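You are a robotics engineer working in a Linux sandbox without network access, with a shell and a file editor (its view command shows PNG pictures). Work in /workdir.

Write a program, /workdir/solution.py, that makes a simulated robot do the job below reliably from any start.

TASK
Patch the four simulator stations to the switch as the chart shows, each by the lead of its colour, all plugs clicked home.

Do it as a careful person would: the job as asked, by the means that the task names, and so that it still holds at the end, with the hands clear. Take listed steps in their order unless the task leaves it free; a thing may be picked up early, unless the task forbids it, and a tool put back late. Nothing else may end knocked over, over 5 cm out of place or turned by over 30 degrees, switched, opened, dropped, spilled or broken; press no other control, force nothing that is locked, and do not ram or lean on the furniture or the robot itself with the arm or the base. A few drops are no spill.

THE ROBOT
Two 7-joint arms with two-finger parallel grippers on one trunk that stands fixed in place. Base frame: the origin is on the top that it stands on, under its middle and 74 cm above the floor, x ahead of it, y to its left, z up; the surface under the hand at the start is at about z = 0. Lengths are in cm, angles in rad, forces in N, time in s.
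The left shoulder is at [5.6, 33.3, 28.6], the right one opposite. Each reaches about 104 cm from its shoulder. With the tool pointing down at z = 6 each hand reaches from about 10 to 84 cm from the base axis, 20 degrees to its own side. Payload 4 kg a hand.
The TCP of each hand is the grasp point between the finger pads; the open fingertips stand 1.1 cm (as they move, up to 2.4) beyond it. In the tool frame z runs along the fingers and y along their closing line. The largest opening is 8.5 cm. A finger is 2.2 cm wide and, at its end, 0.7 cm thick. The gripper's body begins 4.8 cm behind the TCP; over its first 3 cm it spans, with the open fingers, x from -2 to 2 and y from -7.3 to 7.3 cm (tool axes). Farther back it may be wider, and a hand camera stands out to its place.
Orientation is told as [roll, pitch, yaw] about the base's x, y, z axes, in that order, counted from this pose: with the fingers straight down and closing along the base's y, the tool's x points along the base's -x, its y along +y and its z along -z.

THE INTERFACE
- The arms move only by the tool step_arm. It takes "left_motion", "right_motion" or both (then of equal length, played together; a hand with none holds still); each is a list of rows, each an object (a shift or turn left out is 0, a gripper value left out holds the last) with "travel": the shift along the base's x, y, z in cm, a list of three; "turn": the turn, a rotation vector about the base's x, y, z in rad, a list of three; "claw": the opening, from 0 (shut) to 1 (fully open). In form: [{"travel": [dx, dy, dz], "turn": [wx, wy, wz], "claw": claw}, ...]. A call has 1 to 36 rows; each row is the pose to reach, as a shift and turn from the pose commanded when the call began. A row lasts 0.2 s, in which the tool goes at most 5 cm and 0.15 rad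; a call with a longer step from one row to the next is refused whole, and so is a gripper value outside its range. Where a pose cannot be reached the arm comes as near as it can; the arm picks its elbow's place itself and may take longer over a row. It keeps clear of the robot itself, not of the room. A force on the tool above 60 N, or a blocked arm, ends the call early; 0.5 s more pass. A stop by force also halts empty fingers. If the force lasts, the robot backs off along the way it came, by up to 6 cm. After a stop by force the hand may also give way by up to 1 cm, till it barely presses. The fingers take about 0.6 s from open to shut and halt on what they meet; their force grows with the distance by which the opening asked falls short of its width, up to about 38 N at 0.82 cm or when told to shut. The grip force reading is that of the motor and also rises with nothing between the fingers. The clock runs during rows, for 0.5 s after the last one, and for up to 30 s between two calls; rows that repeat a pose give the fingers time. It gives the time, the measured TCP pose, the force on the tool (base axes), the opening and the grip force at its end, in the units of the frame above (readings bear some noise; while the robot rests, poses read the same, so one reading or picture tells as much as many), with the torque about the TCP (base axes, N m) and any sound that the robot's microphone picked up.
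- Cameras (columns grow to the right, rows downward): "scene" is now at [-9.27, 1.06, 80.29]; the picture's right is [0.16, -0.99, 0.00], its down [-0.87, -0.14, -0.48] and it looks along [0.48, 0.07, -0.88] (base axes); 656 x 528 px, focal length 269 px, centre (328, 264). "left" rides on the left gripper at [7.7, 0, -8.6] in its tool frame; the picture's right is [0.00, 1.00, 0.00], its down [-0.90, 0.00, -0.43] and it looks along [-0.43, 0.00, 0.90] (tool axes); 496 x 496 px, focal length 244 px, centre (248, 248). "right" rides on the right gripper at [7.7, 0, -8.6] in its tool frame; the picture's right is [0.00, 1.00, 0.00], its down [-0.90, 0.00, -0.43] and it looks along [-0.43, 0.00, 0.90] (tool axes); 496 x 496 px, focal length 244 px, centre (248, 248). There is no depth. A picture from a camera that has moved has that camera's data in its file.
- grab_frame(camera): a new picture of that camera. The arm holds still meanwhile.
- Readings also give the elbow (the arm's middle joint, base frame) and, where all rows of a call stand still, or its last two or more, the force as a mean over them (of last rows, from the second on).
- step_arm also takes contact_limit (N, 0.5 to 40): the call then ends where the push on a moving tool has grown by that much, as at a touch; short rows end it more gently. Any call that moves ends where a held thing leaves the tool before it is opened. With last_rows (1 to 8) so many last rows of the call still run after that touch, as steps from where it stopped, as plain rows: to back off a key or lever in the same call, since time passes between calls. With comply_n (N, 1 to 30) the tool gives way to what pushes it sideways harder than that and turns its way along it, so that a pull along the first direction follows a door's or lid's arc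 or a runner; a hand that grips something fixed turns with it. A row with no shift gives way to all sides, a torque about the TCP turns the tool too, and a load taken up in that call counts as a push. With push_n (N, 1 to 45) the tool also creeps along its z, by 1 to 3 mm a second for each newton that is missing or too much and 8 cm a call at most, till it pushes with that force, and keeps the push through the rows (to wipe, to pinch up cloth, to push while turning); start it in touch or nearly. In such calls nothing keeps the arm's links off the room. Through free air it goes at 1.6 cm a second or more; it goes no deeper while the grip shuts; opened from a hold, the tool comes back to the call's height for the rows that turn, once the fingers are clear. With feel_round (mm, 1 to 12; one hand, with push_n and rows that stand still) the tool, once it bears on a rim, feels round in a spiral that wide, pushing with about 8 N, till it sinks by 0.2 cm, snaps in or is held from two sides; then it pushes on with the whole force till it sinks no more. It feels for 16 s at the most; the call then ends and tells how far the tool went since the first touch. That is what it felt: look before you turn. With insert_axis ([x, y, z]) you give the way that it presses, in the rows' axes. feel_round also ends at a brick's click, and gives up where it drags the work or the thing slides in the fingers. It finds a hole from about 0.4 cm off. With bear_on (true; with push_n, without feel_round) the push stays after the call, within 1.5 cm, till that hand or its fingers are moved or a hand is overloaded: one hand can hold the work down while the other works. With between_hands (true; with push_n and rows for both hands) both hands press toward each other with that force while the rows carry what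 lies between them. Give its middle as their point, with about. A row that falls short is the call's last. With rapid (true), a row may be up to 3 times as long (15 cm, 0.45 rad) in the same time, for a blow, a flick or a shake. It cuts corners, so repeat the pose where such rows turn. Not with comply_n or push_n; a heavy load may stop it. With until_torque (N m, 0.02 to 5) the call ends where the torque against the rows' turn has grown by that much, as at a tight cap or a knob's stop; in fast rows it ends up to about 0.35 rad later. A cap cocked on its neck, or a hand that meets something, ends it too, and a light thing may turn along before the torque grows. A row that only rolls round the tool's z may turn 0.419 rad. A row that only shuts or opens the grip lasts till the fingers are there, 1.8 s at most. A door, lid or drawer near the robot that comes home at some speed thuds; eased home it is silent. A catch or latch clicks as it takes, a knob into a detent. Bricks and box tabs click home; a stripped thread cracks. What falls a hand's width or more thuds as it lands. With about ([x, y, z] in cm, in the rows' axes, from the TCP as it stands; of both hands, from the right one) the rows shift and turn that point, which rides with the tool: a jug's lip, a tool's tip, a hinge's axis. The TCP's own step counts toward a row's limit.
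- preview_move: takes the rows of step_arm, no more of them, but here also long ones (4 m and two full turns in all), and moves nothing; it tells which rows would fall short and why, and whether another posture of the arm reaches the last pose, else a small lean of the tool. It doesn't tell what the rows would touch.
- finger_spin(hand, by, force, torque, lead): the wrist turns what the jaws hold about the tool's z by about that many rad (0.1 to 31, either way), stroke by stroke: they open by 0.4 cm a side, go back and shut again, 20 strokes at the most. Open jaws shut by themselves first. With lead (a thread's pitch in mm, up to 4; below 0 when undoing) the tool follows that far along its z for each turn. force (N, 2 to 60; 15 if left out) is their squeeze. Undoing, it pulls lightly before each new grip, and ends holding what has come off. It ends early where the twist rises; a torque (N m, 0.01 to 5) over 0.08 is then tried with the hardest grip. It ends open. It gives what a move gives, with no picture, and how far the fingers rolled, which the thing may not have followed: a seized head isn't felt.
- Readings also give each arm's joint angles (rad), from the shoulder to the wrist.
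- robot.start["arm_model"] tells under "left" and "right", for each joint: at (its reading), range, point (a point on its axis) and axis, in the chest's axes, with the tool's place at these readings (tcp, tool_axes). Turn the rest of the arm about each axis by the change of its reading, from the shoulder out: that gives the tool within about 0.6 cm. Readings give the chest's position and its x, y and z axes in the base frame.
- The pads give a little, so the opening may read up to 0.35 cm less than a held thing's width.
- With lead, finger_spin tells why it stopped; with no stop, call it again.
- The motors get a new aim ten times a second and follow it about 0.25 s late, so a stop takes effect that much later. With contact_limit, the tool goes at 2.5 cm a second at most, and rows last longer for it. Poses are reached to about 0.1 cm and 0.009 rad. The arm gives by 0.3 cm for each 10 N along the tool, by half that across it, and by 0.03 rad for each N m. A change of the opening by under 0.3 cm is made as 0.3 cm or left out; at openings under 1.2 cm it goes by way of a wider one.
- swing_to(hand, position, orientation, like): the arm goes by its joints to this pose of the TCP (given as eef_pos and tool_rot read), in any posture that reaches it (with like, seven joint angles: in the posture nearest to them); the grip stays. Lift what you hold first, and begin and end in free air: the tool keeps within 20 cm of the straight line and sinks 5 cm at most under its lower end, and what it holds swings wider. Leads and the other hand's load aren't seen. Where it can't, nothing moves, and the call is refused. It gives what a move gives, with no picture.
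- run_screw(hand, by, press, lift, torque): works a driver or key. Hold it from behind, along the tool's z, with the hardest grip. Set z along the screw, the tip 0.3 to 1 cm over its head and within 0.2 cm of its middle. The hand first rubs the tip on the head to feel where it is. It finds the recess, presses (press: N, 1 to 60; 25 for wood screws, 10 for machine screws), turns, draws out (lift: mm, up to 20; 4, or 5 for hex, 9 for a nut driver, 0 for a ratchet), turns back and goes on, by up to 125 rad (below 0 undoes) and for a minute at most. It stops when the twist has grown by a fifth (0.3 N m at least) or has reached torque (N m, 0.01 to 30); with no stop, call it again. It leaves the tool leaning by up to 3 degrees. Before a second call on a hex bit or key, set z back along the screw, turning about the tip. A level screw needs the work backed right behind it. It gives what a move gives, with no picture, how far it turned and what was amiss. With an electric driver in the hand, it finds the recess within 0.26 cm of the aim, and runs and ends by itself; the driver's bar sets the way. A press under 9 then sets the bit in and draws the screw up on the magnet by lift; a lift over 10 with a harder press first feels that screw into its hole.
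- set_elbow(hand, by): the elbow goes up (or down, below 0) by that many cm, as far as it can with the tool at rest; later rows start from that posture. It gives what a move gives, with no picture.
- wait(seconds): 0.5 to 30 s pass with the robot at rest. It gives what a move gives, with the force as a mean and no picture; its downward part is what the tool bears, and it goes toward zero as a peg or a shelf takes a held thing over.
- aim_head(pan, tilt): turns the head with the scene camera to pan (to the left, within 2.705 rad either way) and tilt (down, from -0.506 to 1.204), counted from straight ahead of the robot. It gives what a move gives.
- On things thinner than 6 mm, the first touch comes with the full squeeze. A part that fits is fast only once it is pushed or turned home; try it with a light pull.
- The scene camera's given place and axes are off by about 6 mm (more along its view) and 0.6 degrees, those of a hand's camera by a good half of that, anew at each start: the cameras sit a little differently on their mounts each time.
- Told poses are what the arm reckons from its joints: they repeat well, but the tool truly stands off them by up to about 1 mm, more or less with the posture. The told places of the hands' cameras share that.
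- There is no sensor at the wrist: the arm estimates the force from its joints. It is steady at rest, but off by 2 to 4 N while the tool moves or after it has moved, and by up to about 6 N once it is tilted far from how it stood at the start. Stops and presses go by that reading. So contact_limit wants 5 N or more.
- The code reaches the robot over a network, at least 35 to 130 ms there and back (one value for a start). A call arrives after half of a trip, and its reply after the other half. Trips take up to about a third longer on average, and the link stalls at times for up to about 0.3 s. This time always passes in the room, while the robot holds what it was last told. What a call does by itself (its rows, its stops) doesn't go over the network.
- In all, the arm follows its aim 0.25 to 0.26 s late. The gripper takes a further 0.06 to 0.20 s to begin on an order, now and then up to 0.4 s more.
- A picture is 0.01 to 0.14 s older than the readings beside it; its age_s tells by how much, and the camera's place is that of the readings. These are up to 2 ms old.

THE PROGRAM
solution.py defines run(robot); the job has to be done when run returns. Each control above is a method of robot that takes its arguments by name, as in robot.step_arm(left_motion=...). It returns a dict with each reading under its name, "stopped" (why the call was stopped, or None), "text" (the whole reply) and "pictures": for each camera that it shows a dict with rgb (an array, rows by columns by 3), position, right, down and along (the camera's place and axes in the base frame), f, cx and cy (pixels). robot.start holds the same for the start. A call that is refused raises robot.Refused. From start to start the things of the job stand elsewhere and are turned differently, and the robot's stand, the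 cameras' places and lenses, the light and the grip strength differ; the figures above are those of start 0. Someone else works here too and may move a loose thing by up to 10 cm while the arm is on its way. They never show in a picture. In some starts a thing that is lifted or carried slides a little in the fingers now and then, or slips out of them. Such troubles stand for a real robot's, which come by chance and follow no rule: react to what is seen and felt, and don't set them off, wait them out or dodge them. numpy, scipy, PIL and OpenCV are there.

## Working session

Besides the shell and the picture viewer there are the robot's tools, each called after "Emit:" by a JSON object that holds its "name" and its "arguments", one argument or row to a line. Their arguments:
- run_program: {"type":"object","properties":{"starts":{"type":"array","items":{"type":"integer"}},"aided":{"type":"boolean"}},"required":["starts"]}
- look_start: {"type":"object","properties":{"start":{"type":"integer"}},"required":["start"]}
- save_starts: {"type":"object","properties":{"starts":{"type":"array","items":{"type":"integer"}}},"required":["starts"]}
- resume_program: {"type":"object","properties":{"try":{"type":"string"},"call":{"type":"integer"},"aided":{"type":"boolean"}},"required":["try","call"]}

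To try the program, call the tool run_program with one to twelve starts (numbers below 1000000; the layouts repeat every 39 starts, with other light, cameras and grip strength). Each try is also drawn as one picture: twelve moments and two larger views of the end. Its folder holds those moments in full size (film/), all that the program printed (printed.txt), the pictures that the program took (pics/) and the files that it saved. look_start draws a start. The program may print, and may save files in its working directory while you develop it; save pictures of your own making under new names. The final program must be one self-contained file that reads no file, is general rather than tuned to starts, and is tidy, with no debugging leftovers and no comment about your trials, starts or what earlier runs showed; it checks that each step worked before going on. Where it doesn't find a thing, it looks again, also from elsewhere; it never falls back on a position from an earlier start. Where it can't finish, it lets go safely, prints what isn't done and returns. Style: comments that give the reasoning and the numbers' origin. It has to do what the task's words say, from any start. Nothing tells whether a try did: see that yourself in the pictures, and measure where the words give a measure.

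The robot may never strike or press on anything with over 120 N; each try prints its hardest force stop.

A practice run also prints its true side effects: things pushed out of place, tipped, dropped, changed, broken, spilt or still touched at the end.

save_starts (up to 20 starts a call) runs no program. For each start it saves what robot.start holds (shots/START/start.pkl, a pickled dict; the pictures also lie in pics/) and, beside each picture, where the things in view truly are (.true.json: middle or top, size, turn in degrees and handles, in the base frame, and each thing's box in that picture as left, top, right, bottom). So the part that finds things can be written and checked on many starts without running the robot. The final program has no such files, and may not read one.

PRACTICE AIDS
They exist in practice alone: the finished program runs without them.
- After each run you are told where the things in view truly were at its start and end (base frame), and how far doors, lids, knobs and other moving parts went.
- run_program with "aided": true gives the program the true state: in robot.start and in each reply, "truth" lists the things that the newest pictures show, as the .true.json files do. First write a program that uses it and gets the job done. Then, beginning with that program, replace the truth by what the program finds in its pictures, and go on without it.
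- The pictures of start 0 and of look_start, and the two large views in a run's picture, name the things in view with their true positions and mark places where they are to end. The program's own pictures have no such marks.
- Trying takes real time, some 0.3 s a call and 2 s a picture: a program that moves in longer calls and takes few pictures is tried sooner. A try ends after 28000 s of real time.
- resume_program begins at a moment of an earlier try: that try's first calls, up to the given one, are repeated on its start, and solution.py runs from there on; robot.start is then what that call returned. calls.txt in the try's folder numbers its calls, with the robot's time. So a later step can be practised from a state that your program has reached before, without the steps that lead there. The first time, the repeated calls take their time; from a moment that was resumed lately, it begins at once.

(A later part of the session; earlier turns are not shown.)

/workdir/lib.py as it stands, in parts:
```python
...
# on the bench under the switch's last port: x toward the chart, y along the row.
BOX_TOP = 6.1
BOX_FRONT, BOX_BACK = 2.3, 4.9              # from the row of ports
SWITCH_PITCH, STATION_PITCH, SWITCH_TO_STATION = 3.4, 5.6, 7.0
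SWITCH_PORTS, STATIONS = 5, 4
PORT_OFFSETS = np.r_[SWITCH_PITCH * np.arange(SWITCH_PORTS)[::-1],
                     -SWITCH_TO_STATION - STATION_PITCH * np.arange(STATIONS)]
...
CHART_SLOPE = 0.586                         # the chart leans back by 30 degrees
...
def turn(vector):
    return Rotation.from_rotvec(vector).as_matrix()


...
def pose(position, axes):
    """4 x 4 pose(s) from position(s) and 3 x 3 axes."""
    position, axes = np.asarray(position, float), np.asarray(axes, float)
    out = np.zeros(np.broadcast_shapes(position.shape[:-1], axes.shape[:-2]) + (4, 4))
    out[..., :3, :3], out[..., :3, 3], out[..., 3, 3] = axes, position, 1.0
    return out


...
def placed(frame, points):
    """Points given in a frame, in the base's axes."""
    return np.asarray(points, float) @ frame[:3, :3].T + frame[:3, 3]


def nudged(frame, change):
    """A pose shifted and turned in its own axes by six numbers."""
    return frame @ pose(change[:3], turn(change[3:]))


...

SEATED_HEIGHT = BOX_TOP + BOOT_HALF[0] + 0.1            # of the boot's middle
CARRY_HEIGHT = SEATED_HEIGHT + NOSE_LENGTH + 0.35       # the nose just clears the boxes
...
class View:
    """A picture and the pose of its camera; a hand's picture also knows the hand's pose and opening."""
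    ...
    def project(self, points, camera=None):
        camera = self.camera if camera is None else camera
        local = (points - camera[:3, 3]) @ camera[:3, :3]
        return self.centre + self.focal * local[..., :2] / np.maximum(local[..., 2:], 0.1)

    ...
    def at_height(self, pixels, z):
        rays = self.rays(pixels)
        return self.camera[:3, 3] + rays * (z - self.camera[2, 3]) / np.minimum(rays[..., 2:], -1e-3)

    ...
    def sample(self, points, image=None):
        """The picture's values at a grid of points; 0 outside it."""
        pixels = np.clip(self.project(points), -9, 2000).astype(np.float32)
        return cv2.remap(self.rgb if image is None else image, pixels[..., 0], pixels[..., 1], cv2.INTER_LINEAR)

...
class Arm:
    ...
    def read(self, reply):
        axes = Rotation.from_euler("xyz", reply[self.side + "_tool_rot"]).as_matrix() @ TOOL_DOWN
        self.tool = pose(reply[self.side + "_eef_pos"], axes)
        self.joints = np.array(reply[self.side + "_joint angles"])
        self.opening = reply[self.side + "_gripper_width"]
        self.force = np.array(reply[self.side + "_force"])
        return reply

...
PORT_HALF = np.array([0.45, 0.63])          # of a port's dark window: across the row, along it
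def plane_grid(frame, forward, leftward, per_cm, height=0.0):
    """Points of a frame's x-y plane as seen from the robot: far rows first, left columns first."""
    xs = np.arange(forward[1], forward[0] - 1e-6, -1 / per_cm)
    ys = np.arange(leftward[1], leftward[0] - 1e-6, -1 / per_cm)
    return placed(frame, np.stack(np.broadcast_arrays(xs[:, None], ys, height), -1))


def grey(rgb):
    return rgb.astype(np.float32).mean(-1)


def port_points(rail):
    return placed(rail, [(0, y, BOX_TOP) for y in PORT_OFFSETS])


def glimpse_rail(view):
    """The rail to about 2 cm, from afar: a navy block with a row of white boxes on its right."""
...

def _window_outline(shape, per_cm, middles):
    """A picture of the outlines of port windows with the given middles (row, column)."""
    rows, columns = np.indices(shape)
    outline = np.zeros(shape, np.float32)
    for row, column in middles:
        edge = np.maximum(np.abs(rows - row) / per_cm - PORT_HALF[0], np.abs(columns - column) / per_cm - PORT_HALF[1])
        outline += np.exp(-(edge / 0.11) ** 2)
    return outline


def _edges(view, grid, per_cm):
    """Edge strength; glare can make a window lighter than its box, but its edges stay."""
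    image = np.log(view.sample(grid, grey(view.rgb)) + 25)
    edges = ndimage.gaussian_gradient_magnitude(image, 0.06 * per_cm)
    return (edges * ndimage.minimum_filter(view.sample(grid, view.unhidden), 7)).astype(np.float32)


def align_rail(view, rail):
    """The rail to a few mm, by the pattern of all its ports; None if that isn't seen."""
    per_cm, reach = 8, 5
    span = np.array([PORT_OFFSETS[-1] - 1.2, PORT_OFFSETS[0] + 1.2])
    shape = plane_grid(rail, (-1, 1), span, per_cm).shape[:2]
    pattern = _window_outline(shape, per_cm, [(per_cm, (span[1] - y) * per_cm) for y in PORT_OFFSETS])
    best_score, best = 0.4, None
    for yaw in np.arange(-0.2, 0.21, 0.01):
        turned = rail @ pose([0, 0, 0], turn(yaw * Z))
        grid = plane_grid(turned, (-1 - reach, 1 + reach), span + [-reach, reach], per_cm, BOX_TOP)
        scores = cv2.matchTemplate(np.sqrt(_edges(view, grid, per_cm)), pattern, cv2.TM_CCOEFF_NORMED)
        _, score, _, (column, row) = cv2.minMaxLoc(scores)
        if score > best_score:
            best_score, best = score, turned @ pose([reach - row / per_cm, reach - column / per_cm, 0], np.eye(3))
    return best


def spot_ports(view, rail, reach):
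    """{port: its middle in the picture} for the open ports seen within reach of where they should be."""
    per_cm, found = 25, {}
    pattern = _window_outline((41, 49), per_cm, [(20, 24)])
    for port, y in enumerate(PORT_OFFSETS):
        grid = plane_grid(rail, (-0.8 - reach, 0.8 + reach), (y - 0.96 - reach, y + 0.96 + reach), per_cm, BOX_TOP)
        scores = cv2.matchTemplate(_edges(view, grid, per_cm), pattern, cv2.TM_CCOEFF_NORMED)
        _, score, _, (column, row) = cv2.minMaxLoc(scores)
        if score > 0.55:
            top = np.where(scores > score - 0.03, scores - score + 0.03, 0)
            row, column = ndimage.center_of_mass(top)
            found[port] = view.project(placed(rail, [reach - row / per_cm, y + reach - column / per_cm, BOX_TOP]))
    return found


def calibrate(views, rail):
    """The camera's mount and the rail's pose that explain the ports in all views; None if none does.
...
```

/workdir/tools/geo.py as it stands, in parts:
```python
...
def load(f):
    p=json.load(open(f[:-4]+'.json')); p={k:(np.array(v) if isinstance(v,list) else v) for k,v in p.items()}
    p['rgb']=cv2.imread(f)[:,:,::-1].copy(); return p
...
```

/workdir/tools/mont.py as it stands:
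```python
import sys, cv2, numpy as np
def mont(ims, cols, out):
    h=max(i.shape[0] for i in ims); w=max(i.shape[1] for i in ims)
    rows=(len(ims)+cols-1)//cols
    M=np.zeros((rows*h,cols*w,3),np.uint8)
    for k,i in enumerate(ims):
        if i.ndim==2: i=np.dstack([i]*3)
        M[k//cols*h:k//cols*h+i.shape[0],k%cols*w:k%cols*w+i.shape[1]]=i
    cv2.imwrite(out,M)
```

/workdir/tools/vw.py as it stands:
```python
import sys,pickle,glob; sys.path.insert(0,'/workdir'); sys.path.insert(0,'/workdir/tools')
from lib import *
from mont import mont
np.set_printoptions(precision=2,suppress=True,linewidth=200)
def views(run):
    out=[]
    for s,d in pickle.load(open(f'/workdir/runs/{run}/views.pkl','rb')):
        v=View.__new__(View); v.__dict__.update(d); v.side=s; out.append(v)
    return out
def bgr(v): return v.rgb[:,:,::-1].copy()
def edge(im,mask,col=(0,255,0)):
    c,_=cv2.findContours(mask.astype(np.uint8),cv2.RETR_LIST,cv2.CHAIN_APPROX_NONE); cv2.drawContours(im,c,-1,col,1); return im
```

View /workdir/v/a.png

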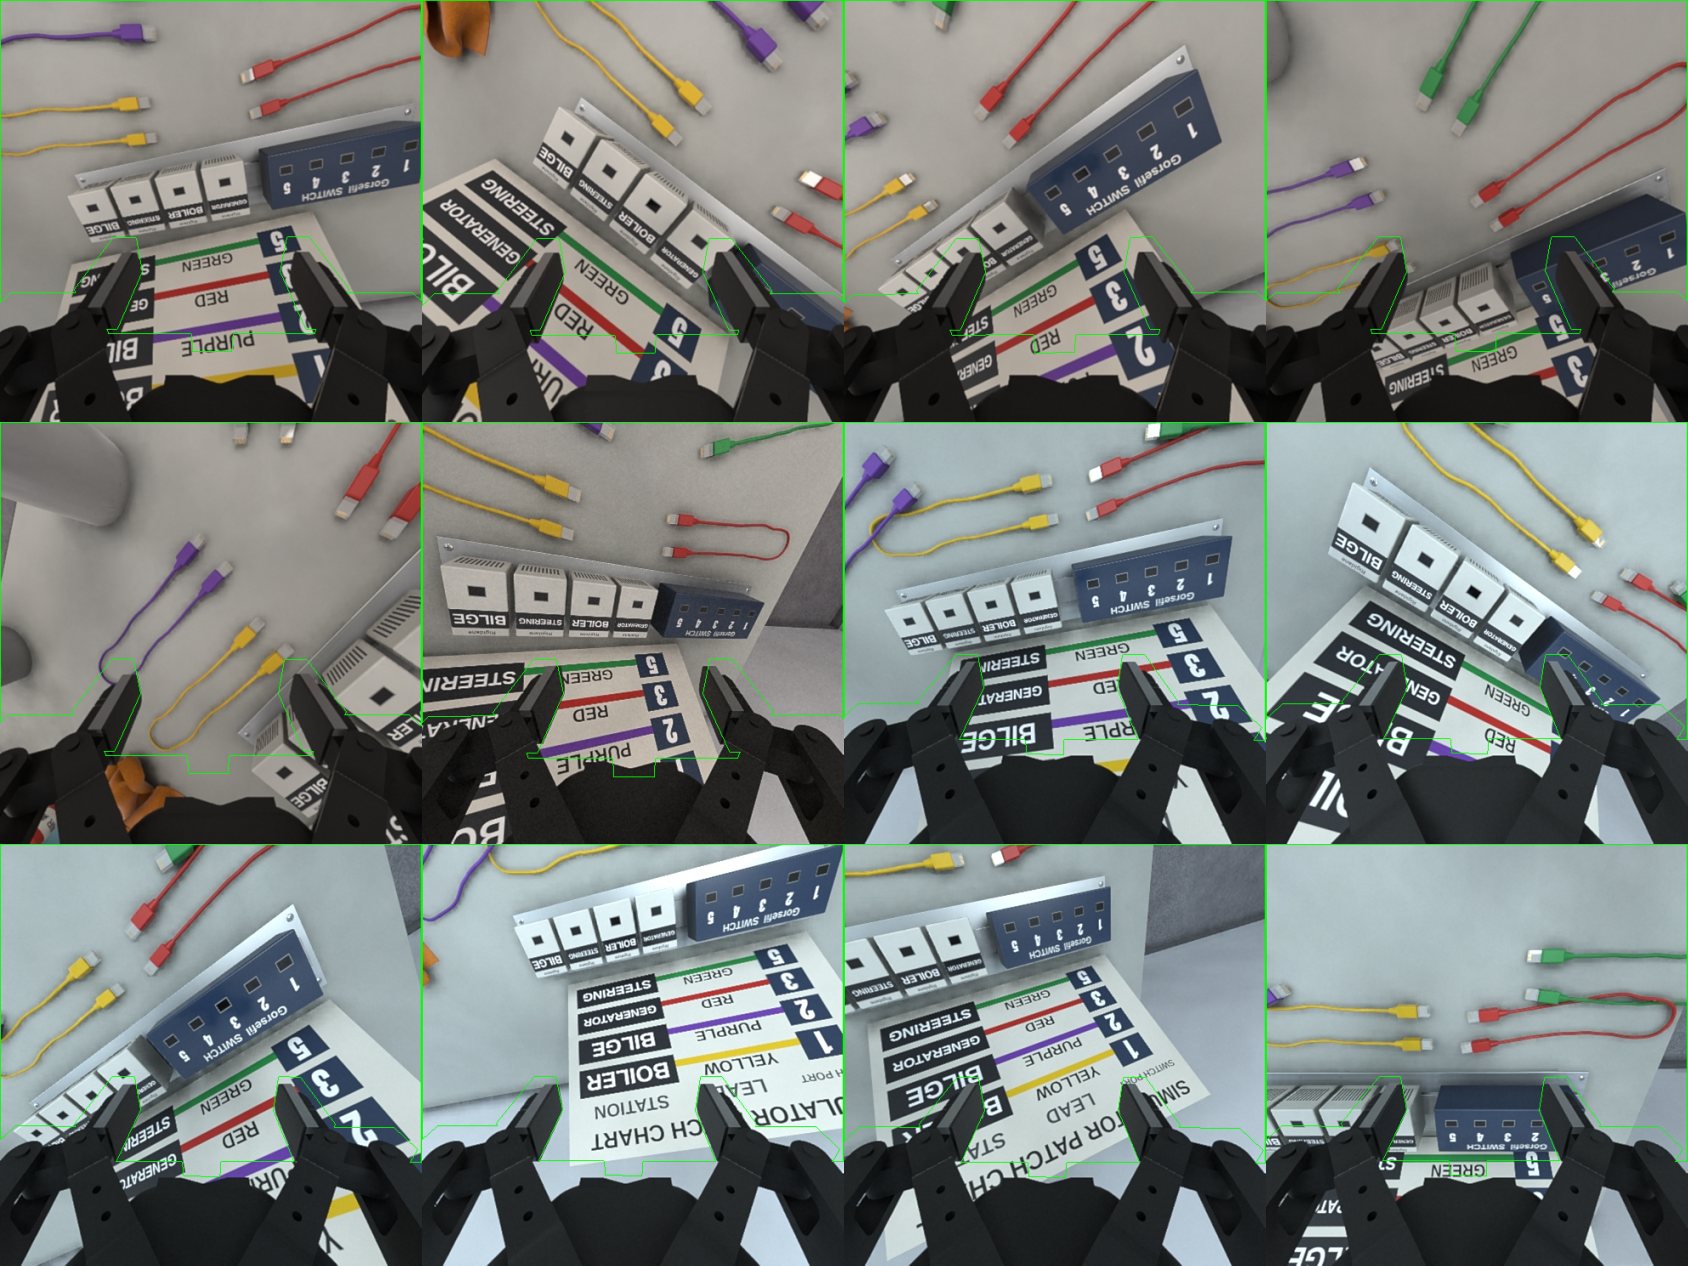

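```bash
cd /workdir && cat > tools/t5.py <<'E'
from vw import *
import lib
st=pickle.load(open('/workdir/shots/31/start.pkl','rb'))
rail=glimpse_rail(View(st['pictures']['scene'])); print(rail[:3,3])
V=views('010_start31')
for i in (0,3,6,11,14):
    v=V[i]; v.camera=v.told; r=align_rail(v,rail); print(i,v.side,None if r is None else (r[:3,3],r[1,0]))
ims=[]
for i in (0,1,2,11):
    v=V[i]
    g=plane_grid(rail,(-6,6),(-30,20),16,BOX_TOP); ims.append(v.sample(g)[:,:,::-1]); e=np.sqrt(lib._edges(v,g,16)); ims.append((e/e.max()*255).astype(np.uint8))
mont(ims,2,'/workdir/v/a.png')
E
cd tools; python t5.py
```

```text
[40.  42.7  0. ]
0 left None
3 left None
6 left None
11 right None
14 right None
```

View /workdir/v/a.png

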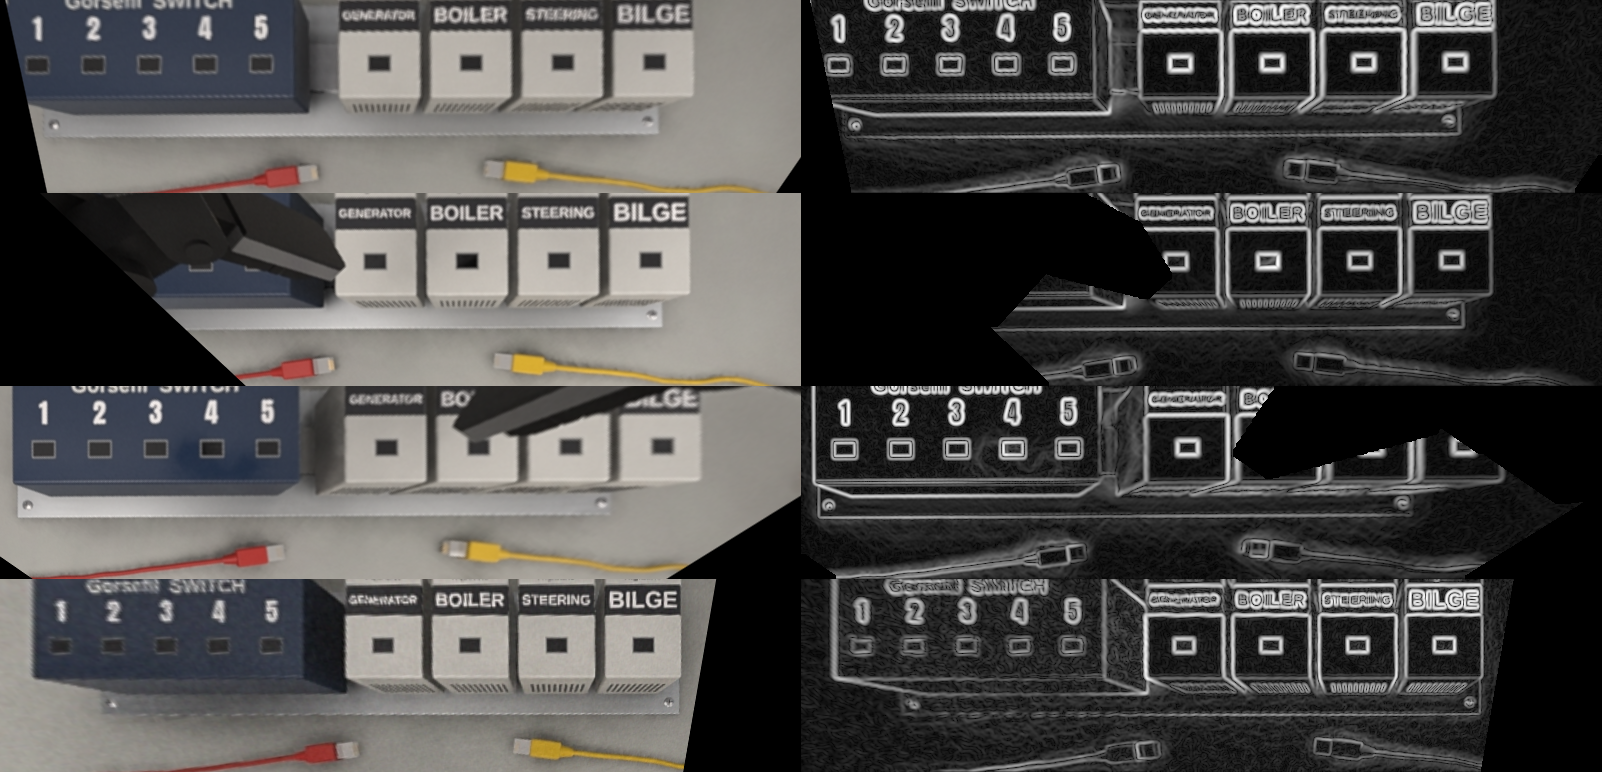

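```bash
cd /workdir && python - <<'E'
s=open('src/e_rail.py').read()
a=s.index("def _window_outline"); b=s.index("def _edges")
s=s[:a]+'''def _window_edge(half_rows, half_columns, per_cm):
    """A picture of the distance in cm from a port window's edge, below 0 inside."""
    rows, columns = np.mgrid[-half_rows:half_rows + 1, -half_columns:half_columns + 1] / per_cm
    return np.maximum(np.abs(rows) - PORT_HALF[0], np.abs(columns) - PORT_HALF[1]).astype(np.float32)


'''+s[b:]
a=s.index("def align_rail"); b=s.index("def spot_ports")
s=s[:a]+'''def align_rail(view, rail):
    """The rail to a few mm, by the row of dark windows in the white stations; None if that isn't seen."""
    per_cm, reach, rim = 8, 5, 1.5
    pattern = np.tanh(_window_edge(round(rim * per_cm), round(rim * per_cm), per_cm) / 0.25)
    best_score, best = 0.62, None
    for yaw in np.arange(-0.2, 0.21, 0.02):
        turned, scores = rail @ pose([0, 0, 0], turn(yaw * Z)), 0
        for y in PORT_OFFSETS[SWITCH_PORTS:]:
            grid = plane_grid(turned, (-rim - reach, rim + reach), (y - rim - reach, y + rim + reach), per_cm, BOX_TOP)
            scores += cv2.matchTemplate(view.sample(grid, grey(view.rgb)), pattern, cv2.TM_CCOEFF_NORMED) / STATIONS
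        _, score, _, (column, row) = cv2.minMaxLoc(scores)
        if score > best_score:
            best_score, best = score, turned @ pose([reach - row / per_cm, reach - column / per_cm, 0], np.eye(3))
    return best


'''+s[b:]
s=s.replace("pattern = _window_outline((41, 49), per_cm, [(20, 24)])","pattern = np.exp(-(_window_edge(20, 24, per_cm) / 0.11) ** 2)")
open('src/e_rail.py','w').write(s)
E
cat src/[a-z]_*.py > lib.py; cat > tools/t5.py <<'E'
from vw import *
import lib
np.set_printoptions(precision=3)
for s,sets in ((31,[(0,1,2),(3,4,5),(11,12,13)]),(1,[(0,1,2),(7,8,9)]),(13,[(0,1,2),(7,8,9)]),(18,[(0,1,2),(7,8,9)])):
    st=pickle.load(open(f'/workdir/shots/{s}/start.pkl','rb'))
    rail=glimpse_rail(View(st['pictures']['scene']))
    V=views(f'010_start{s}')
    for idx in sets:
        vs=[V[i] for i in idx]
        for v in vs: v.camera=v.told
        r=align_rail(vs[0],rail); print(s,vs[0].side,None if r is None else (r[:3,3],r[1,0]))
        if r is None: continue
        c=calibrate(vs,r)
        if c is None: print('  fail'); continue
        m,r=c; print('   ',m[:3,3],Rotation.from_matrix(m[:3,:3]).as_rotvec(),r[:3,3],r[1,0].round(4))
        for v in vs:
            f=spot_ports(v,r,.32); print('      ',{p:np.round(10*(v.at_height(px,BOX_TOP)-port_points(r)[p])[:2],1).tolist() for p,px in f.items()})
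E
cd tools; python t5.py
```

```text
31 left (array([42.125, 45.825,  0.   ]), np.float64(-1.1102230246251565e-16))
    [-0.277 -0.133  0.71 ] [ 0.003 -0.003 -0.002] [41.824 45.705  0.   ] 0.0069
       {1: [-0.0, 0.2], 5: [0.1, -0.7], 6: [0.1, -0.5], 7: [0.1, -0.2], 8: [0.1, 0.1]}
       {5: [0.0, -0.5], 6: [-0.0, 0.1], 7: [-0.1, 0.2], 8: [-0.1, 0.4]}
       {0: [0.1, -0.1], 1: [0.2, 0.1], 2: [0.1, 0.1], 3: [-0.6, 0.3], 4: [-0.5, 0.9], 5: [0.0, -1.0], 8: [-0.1, 0.1]}
31 left (array([42.125, 45.825,  0.   ]), np.float64(-1.1102230246251565e-16))
    [-0.29  -0.252  0.654] [ 0.003 -0.001  0.004] [41.736 45.807  0.   ] 0.0023
       {1: [-0.0, 1.0], 5: [0.1, -0.7], 6: [0.1, -0.5], 7: [0.0, -0.2], 8: [-0.1, 0.3]}
       {5: [-0.1, -0.4], 6: [-0.1, -0.2], 7: [-0.1, 0.1], 8: [-0.1, 0.3]}
       {0: [0.2, 0.2], 1: [0.1, 0.2], 2: [-0.2, 0.2], 5: [0.2, -0.7], 6: [0.2, 0.0]}
31 right (array([41.875, 46.075,  0.   ]), np.float64(-1.1102230246251565e-16))
    [ 0.236  0.052 -0.782] [ 0.003 -0.006 -0.006] [41.667 45.846  0.   ] 0.0083
       {4: [0.3, 1.5], 5: [0.0, 0.0], 6: [-0.0, 0.2], 7: [-0.0, 0.3], 8: [-0.1, 0.1]}
       {5: [0.1, -0.6], 6: [0.1, -0.2], 7: [0.0, 0.0], 8: [0.0, -0.1]}
       {0: [-0.0, -0.5], 1: [-0.1, -0.1], 2: [0.1, 0.4], 3: [-0.1, 0.5], 4: [-0.2, 1.0], 5: [0.0, -0.7], 6: [0.0, -0.6], 7: [-0.1, -0.4]}
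1 right (array([41.75 , 21.075,  0.   ]), np.float64(-1.1102230246251565e-16))
    [ 0.257  0.226 -0.486] [ 0.001 -0.006 -0.002] [41.829 20.905  0.   ] 0.0051
       {0: [0.1, -0.1], 1: [0.0, 0.1], 2: [-0.0, 0.1], 3: [-0.0, 0.3], 4: [-0.3, 0.7], 5: [0.1, -0.8], 6: [0.0, -0.5], 7: [0.0, -0.2], 8: [-0.1, 0.1]}
       {5: [0.1, -0.7], 6: [0.1, -0.3], 7: [0.0, 0.0], 8: [-0.0, 0.3]}
       {0: [0.1, -0.3], 1: [0.0, -0.2], 2: [0.0, 0.2], 3: [-0.2, 0.6], 4: [-0.0, 0.7], 5: [0.0, -0.8], 6: [0.0, -0.4], 7: [-0.0, 0.1], 8: [-0.1, 0.5]}
1 left (array([41.875, 21.075,  0.   ]), np.float64(-1.1102230246251565e-16))
    [0.099 0.007 0.069] [-0.    -0.008  0.001] [41.818 20.951  0.   ] 0.0027
       {1: [0.0, 0.1], 2: [0.1, 0.2], 3: [0.0, 0.2], 4: [-0.0, 0.2], 5: [0.0, -1.4], 6: [0.0, -1.0], 7: [0.0, -0.3], 8: [-0.0, 0.3]}
       {5: [0.0, -0.3], 6: [0.0, -0.2], 7: [-0.0, -0.1], 8: [-0.1, 0.2]}
       {0: [-0.0, -0.2], 1: [-0.0, -0.1], 2: [0.1, 0.1], 3: [-0.1, 0.3], 4: [0.0, 0.5], 5: [0.0, -1.0], 6: [0.0, -0.6], 7: [-0.0, 0.1], 8: [-0.0, 0.7]}
13 right (array([31.625, 15.825,  0.   ]), np.float64(-1.1102230246251565e-16))
    [-0.185  0.198 -0.174] [-0.002  0.004  0.002] [31.795 15.802  0.   ] 0.0004
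       {5: [-0.2, -0.4], 6: [-0.2, -0.2], 7: [-0.1, -0.0], 8: [-0.0, 0.1]}
       {5: [0.0, -0.4], 6: [0.0, -0.1], 7: [-0.0, 0.2], 8: [0.1, 0.3]}
       {0: [-0.0, 0.0], 1: [0.0, 0.2], 2: [0.1, 0.0], 4: [-0.5, 0.7], 5: [0.1, -1.0], 6: [0.1, -0.6], 7: [0.1, -0.2], 8: [0.1, 0.3]}
13 left (array([32.  , 15.45,  0.  ]), np.float64(-1.1102230246251565e-16))
    [ 0.151 -0.239  0.33 ] [-0.     0.003  0.   ] [31.939 15.894  0.   ] -0.0043
       {0: [0.1, -0.2], 1: [0.0, 0.2], 2: [-0.1, 0.2], 3: [0.0, 0.5], 4: [-0.2, 0.7], 5: [-0.2, -0.8], 6: [-0.3, -0.3], 7: [-0.4, 0.3], 8: [-0.4, 0.9]}
       {5: [0.1, -0.5], 6: [0.1, -0.2], 7: [0.2, -0.0], 8: [0.2, 0.2]}
       {0: [-0.0, -0.2], 1: [-0.0, -0.2], 2: [0.0, 0.1], 3: [0.0, 0.3], 4: [0.1, 0.5], 5: [0.1, -1.1], 6: [0.1, -0.7], 7: [0.1, -0.3], 8: [0.1, 0.2]}
18 right (array([36.5 , 10.95,  0.  ]), np.float64(-1.1102230246251565e-16))
    [0.079 0.303 0.192] [ 0.004 -0.006 -0.001] [36.799 11.018  0.   ] -0.0047
       {0: [0.2, 0.2], 1: [0.2, 0.4], 2: [0.2, 0.6], 3: [0.2, 0.6], 4: [0.2, 1.0], 5: [0.2, -0.7], 6: [0.1, -0.4], 7: [0.1, -0.1], 8: [0.0, 0.2]}
       {0: [-0.1, -0.7], 1: [-0.2, -0.4], 2: [-0.2, -0.1], 3: [-0.1, 0.2], 4: [-0.2, 0.6], 5: [-0.1, -0.9], 6: [-0.1, -0.4], 7: [-0.1, -0.1], 8: [-0.1, 0.2]}
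       {0: [-0.0, -0.2], 1: [-0.1, -0.1], 2: [-0.1, 0.2], 3: [-0.0, 0.2], 4: [-0.2, 0.6], 5: [-0.0, -0.9], 6: [-0.1, -0.5], 7: [-0.1, -0.0], 8: [-0.1, 0.4]}
18 left (array([37. , 10.7,  0. ]), np.float64(-1.1102230246251565e-16))
    [ 0.021 -0.034  0.631] [ 0.009 -0.003 -0.001] [36.803 11.003  0.   ] 0.0006
       {0: [0.3, 0.3], 1: [0.1, 0.2], 2: [-0.1, 0.0], 3: [-0.2, 0.0], 4: [-0.3, -0.1], 5: [0.3, -1.4], 6: [0.2, -1.0], 7: [0.2, -0.5], 8: [0.1, 0.1]}
       {5: [-0.0, -0.5], 6: [-0.1, -0.2], 7: [-0.1, 0.1], 8: [-0.2, 0.4]}
       {0: [0.0, 0.0], 1: [0.0, 0.0], 2: [-0.0, 0.1], 3: [-0.0, 0.1], 6: [-0.0, 0.1]}
```

```bash
cd /workdir && sed -i 's/= 3.4, 5.6, 7.0/= 3.4, 5.6, 7.2/' src/a_head.py && sed -i 's/if score > 0.55:/if score > 0.48:/' src/e_rail.py && cat src/[a-z]_*.py > lib.py; cat > tools/t6.py <<'E'
from vw import *
np.set_printoptions(precision=3)
G=[]
for s,sets in ((31,[range(0,9),range(11,20)]),(1,[range(0,7),range(7,12)]),(13,[range(0,7),range(7,12)]),(18,[range(0,7),range(7,12)])):
    st=pickle.load(open(f'/workdir/shots/{s}/start.pkl','rb'))
    rail=glimpse_rail(View(st['pictures']['scene']))
    V=views(f'010_start{s}')
    for idx in sets:
        vs=[V[i] for i in idx]
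        for v in vs: v.camera=v.told
        r=align_rail(vs[0],rail); m,r=calibrate(vs[:3],r)
        for v in vs: v.camera=v.told@m
        print(s,m[:3,3],r[:3,3],r[1,0].round(4),[len(spot_ports(v,r,.32)) for v in vs])
        G.append((m,r,[(v,p,px) for v in vs for p,px in spot_ports(v,r,.32).items()]))
def res(x):
    out=[]; off=np.r_[x[0]*np.arange(5)[::-1],-x[1]-x[2]*np.arange(4)]; z=np.r_[[x[3]]*5,[x[4]]*4]; dx=np.r_[[0]*5,[x[5]]*4]
    for i,(m,r,S) in enumerate(G):
        y=x[6+9*i:15+9*i]; M=nudged(np.eye(4),y[:6]); R=r@pose([y[6],y[7],0],turn(y[8]*Z))
        P=placed(R,np.c_[dx,off,z])
        out+=[v.project(P[p],v.told@M)-px for v,p,px in S]; out.append(.5*y[:6]/[.5,.5,.5,.007,.007,.007])
    return np.concatenate(out)
f=least_squares(res,np.r_[3.4,7.2,5.6,6.1,6.1,0,np.zeros(9*len(G))],loss='soft_l1',f_scale=.5,x_scale='jac')
print(f.x[:6],np.median(np.abs(f.fun))); print(f.x[6:].reshape(-1,9))
E
cd tools; python t6.py
```

```text
31 [-0.239 -0.272  0.527] [41.723 45.862  0.   ] 0.0052 [9, 4, 7, 9, 4, 7, 7, 4, 6]
31 [ 0.103 -0.03  -0.917] [41.652 46.001  0.   ] 0.0062 [8, 6, 8, 9, 7, 8, 9, 5, 8]
1 [ 0.255  0.099 -0.679] [41.727 21.001  0.   ] 0.0051 [9, 7, 9, 9, 8, 5, 4]
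1 [ 0.11  -0.118 -0.106] [41.708 21.031  0.   ] 0.0033 [8, 4, 9, 7, 3]
13 [-0.293  0.005 -0.337] [31.632 15.835  0.   ] 0.0058 [9, 6, 9, 9, 9, 4, 3]
13 [ 0.091 -0.375  0.147] [31.824 15.946  0.   ] -0.0006 [9, 4, 9, 7, 3]
18 [0.072 0.184 0.   ] [36.696 11.116  0.   ] -0.0049 [9, 9, 9, 9, 9, 6, 4]
18 [ 0.09  -0.18   0.442] [36.694 11.124  0.   ] -0.0023 [9, 6, 6, 6, 2]
[3.399 7.201 5.6   6.236 6.252 0.02 ] 0.10485000649211429
[[-0.212 -0.325  0.358 -0.001 -0.004  0.001 -0.067  0.054 -0.002]
 [ 0.054 -0.051 -1.048 -0.001 -0.    -0.001 -0.046 -0.063 -0.004]
 [ 0.318  0.19  -0.819  0.    -0.007  0.002  0.009  0.056 -0.005]
 [ 0.216 -0.02  -0.191  0.    -0.013  0.001 -0.004  0.023 -0.003]
 [-0.19   0.123 -0.454 -0.004  0.003  0.002  0.033  0.066 -0.005]
 [ 0.106 -0.271  0.053  0.     0.002 -0.006 -0.031 -0.033  0.002]
 [-0.016  0.236 -0.124  0.001 -0.004 -0.007 -0.023 -0.078  0.005]
 [ 0.072 -0.215  0.286  0.004 -0.006 -0.002 -0.059 -0.058  0.002]]
```

```bash
cd /workdir && sed -i 's/^BOX_TOP = 6.1/BOX_TOP = 6.24/' src/a_head.py && sed -i 's/^SEATED_HEIGHT = BOX_TOP + BOOT_HALF\[0\] + 0.1 /SEATED_HEIGHT = BOX_TOP + BOOT_HALF[0]       /' src/c_route.py && cat src/[a-z]_*.py > lib.py; cat >> tools/vw.py <<'E'
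def calibrated(run,s,idx):
    st=pickle.load(open(f'/workdir/shots/{s%39}/start.pkl','rb'))
    rail=glimpse_rail(View(st['pictures']['scene'])); V=views(run); vs=[V[i] for i in idx]
    for v in vs: v.camera=v.told
    m,r=calibrate(vs[:3],align_rail(vs[0],rail))
    for v in vs: v.camera=v.told@m
    return st,r,vs
E
cat > tools/t7.py <<'E'
from vw import *
ims=[]
for s in (1,13,18):
    st,r,V=calibrated(f'010_start{s}',s,range(7))
    fr=r@pose([8.8,0,0],turn(-(np.pi/2-np.arctan(CHART_SLOPE))*Y))
    g=plane_grid(fr,(0,31),(-40,24),8)
    for v in (View(st['pictures']['scene']),V[3],V[4]): ims.append(v.sample(g)[:,:,::-1])
    g=plane_grid(r,(-1,6),(-27,16),12,BOX_TOP)
    for v in V[:3]: ims.append(v.sample(g)[:,:,::-1])
mont(ims,3,'/workdir/v/a.png')
E
cd tools; python t7.py
```

```text
(no output)
```

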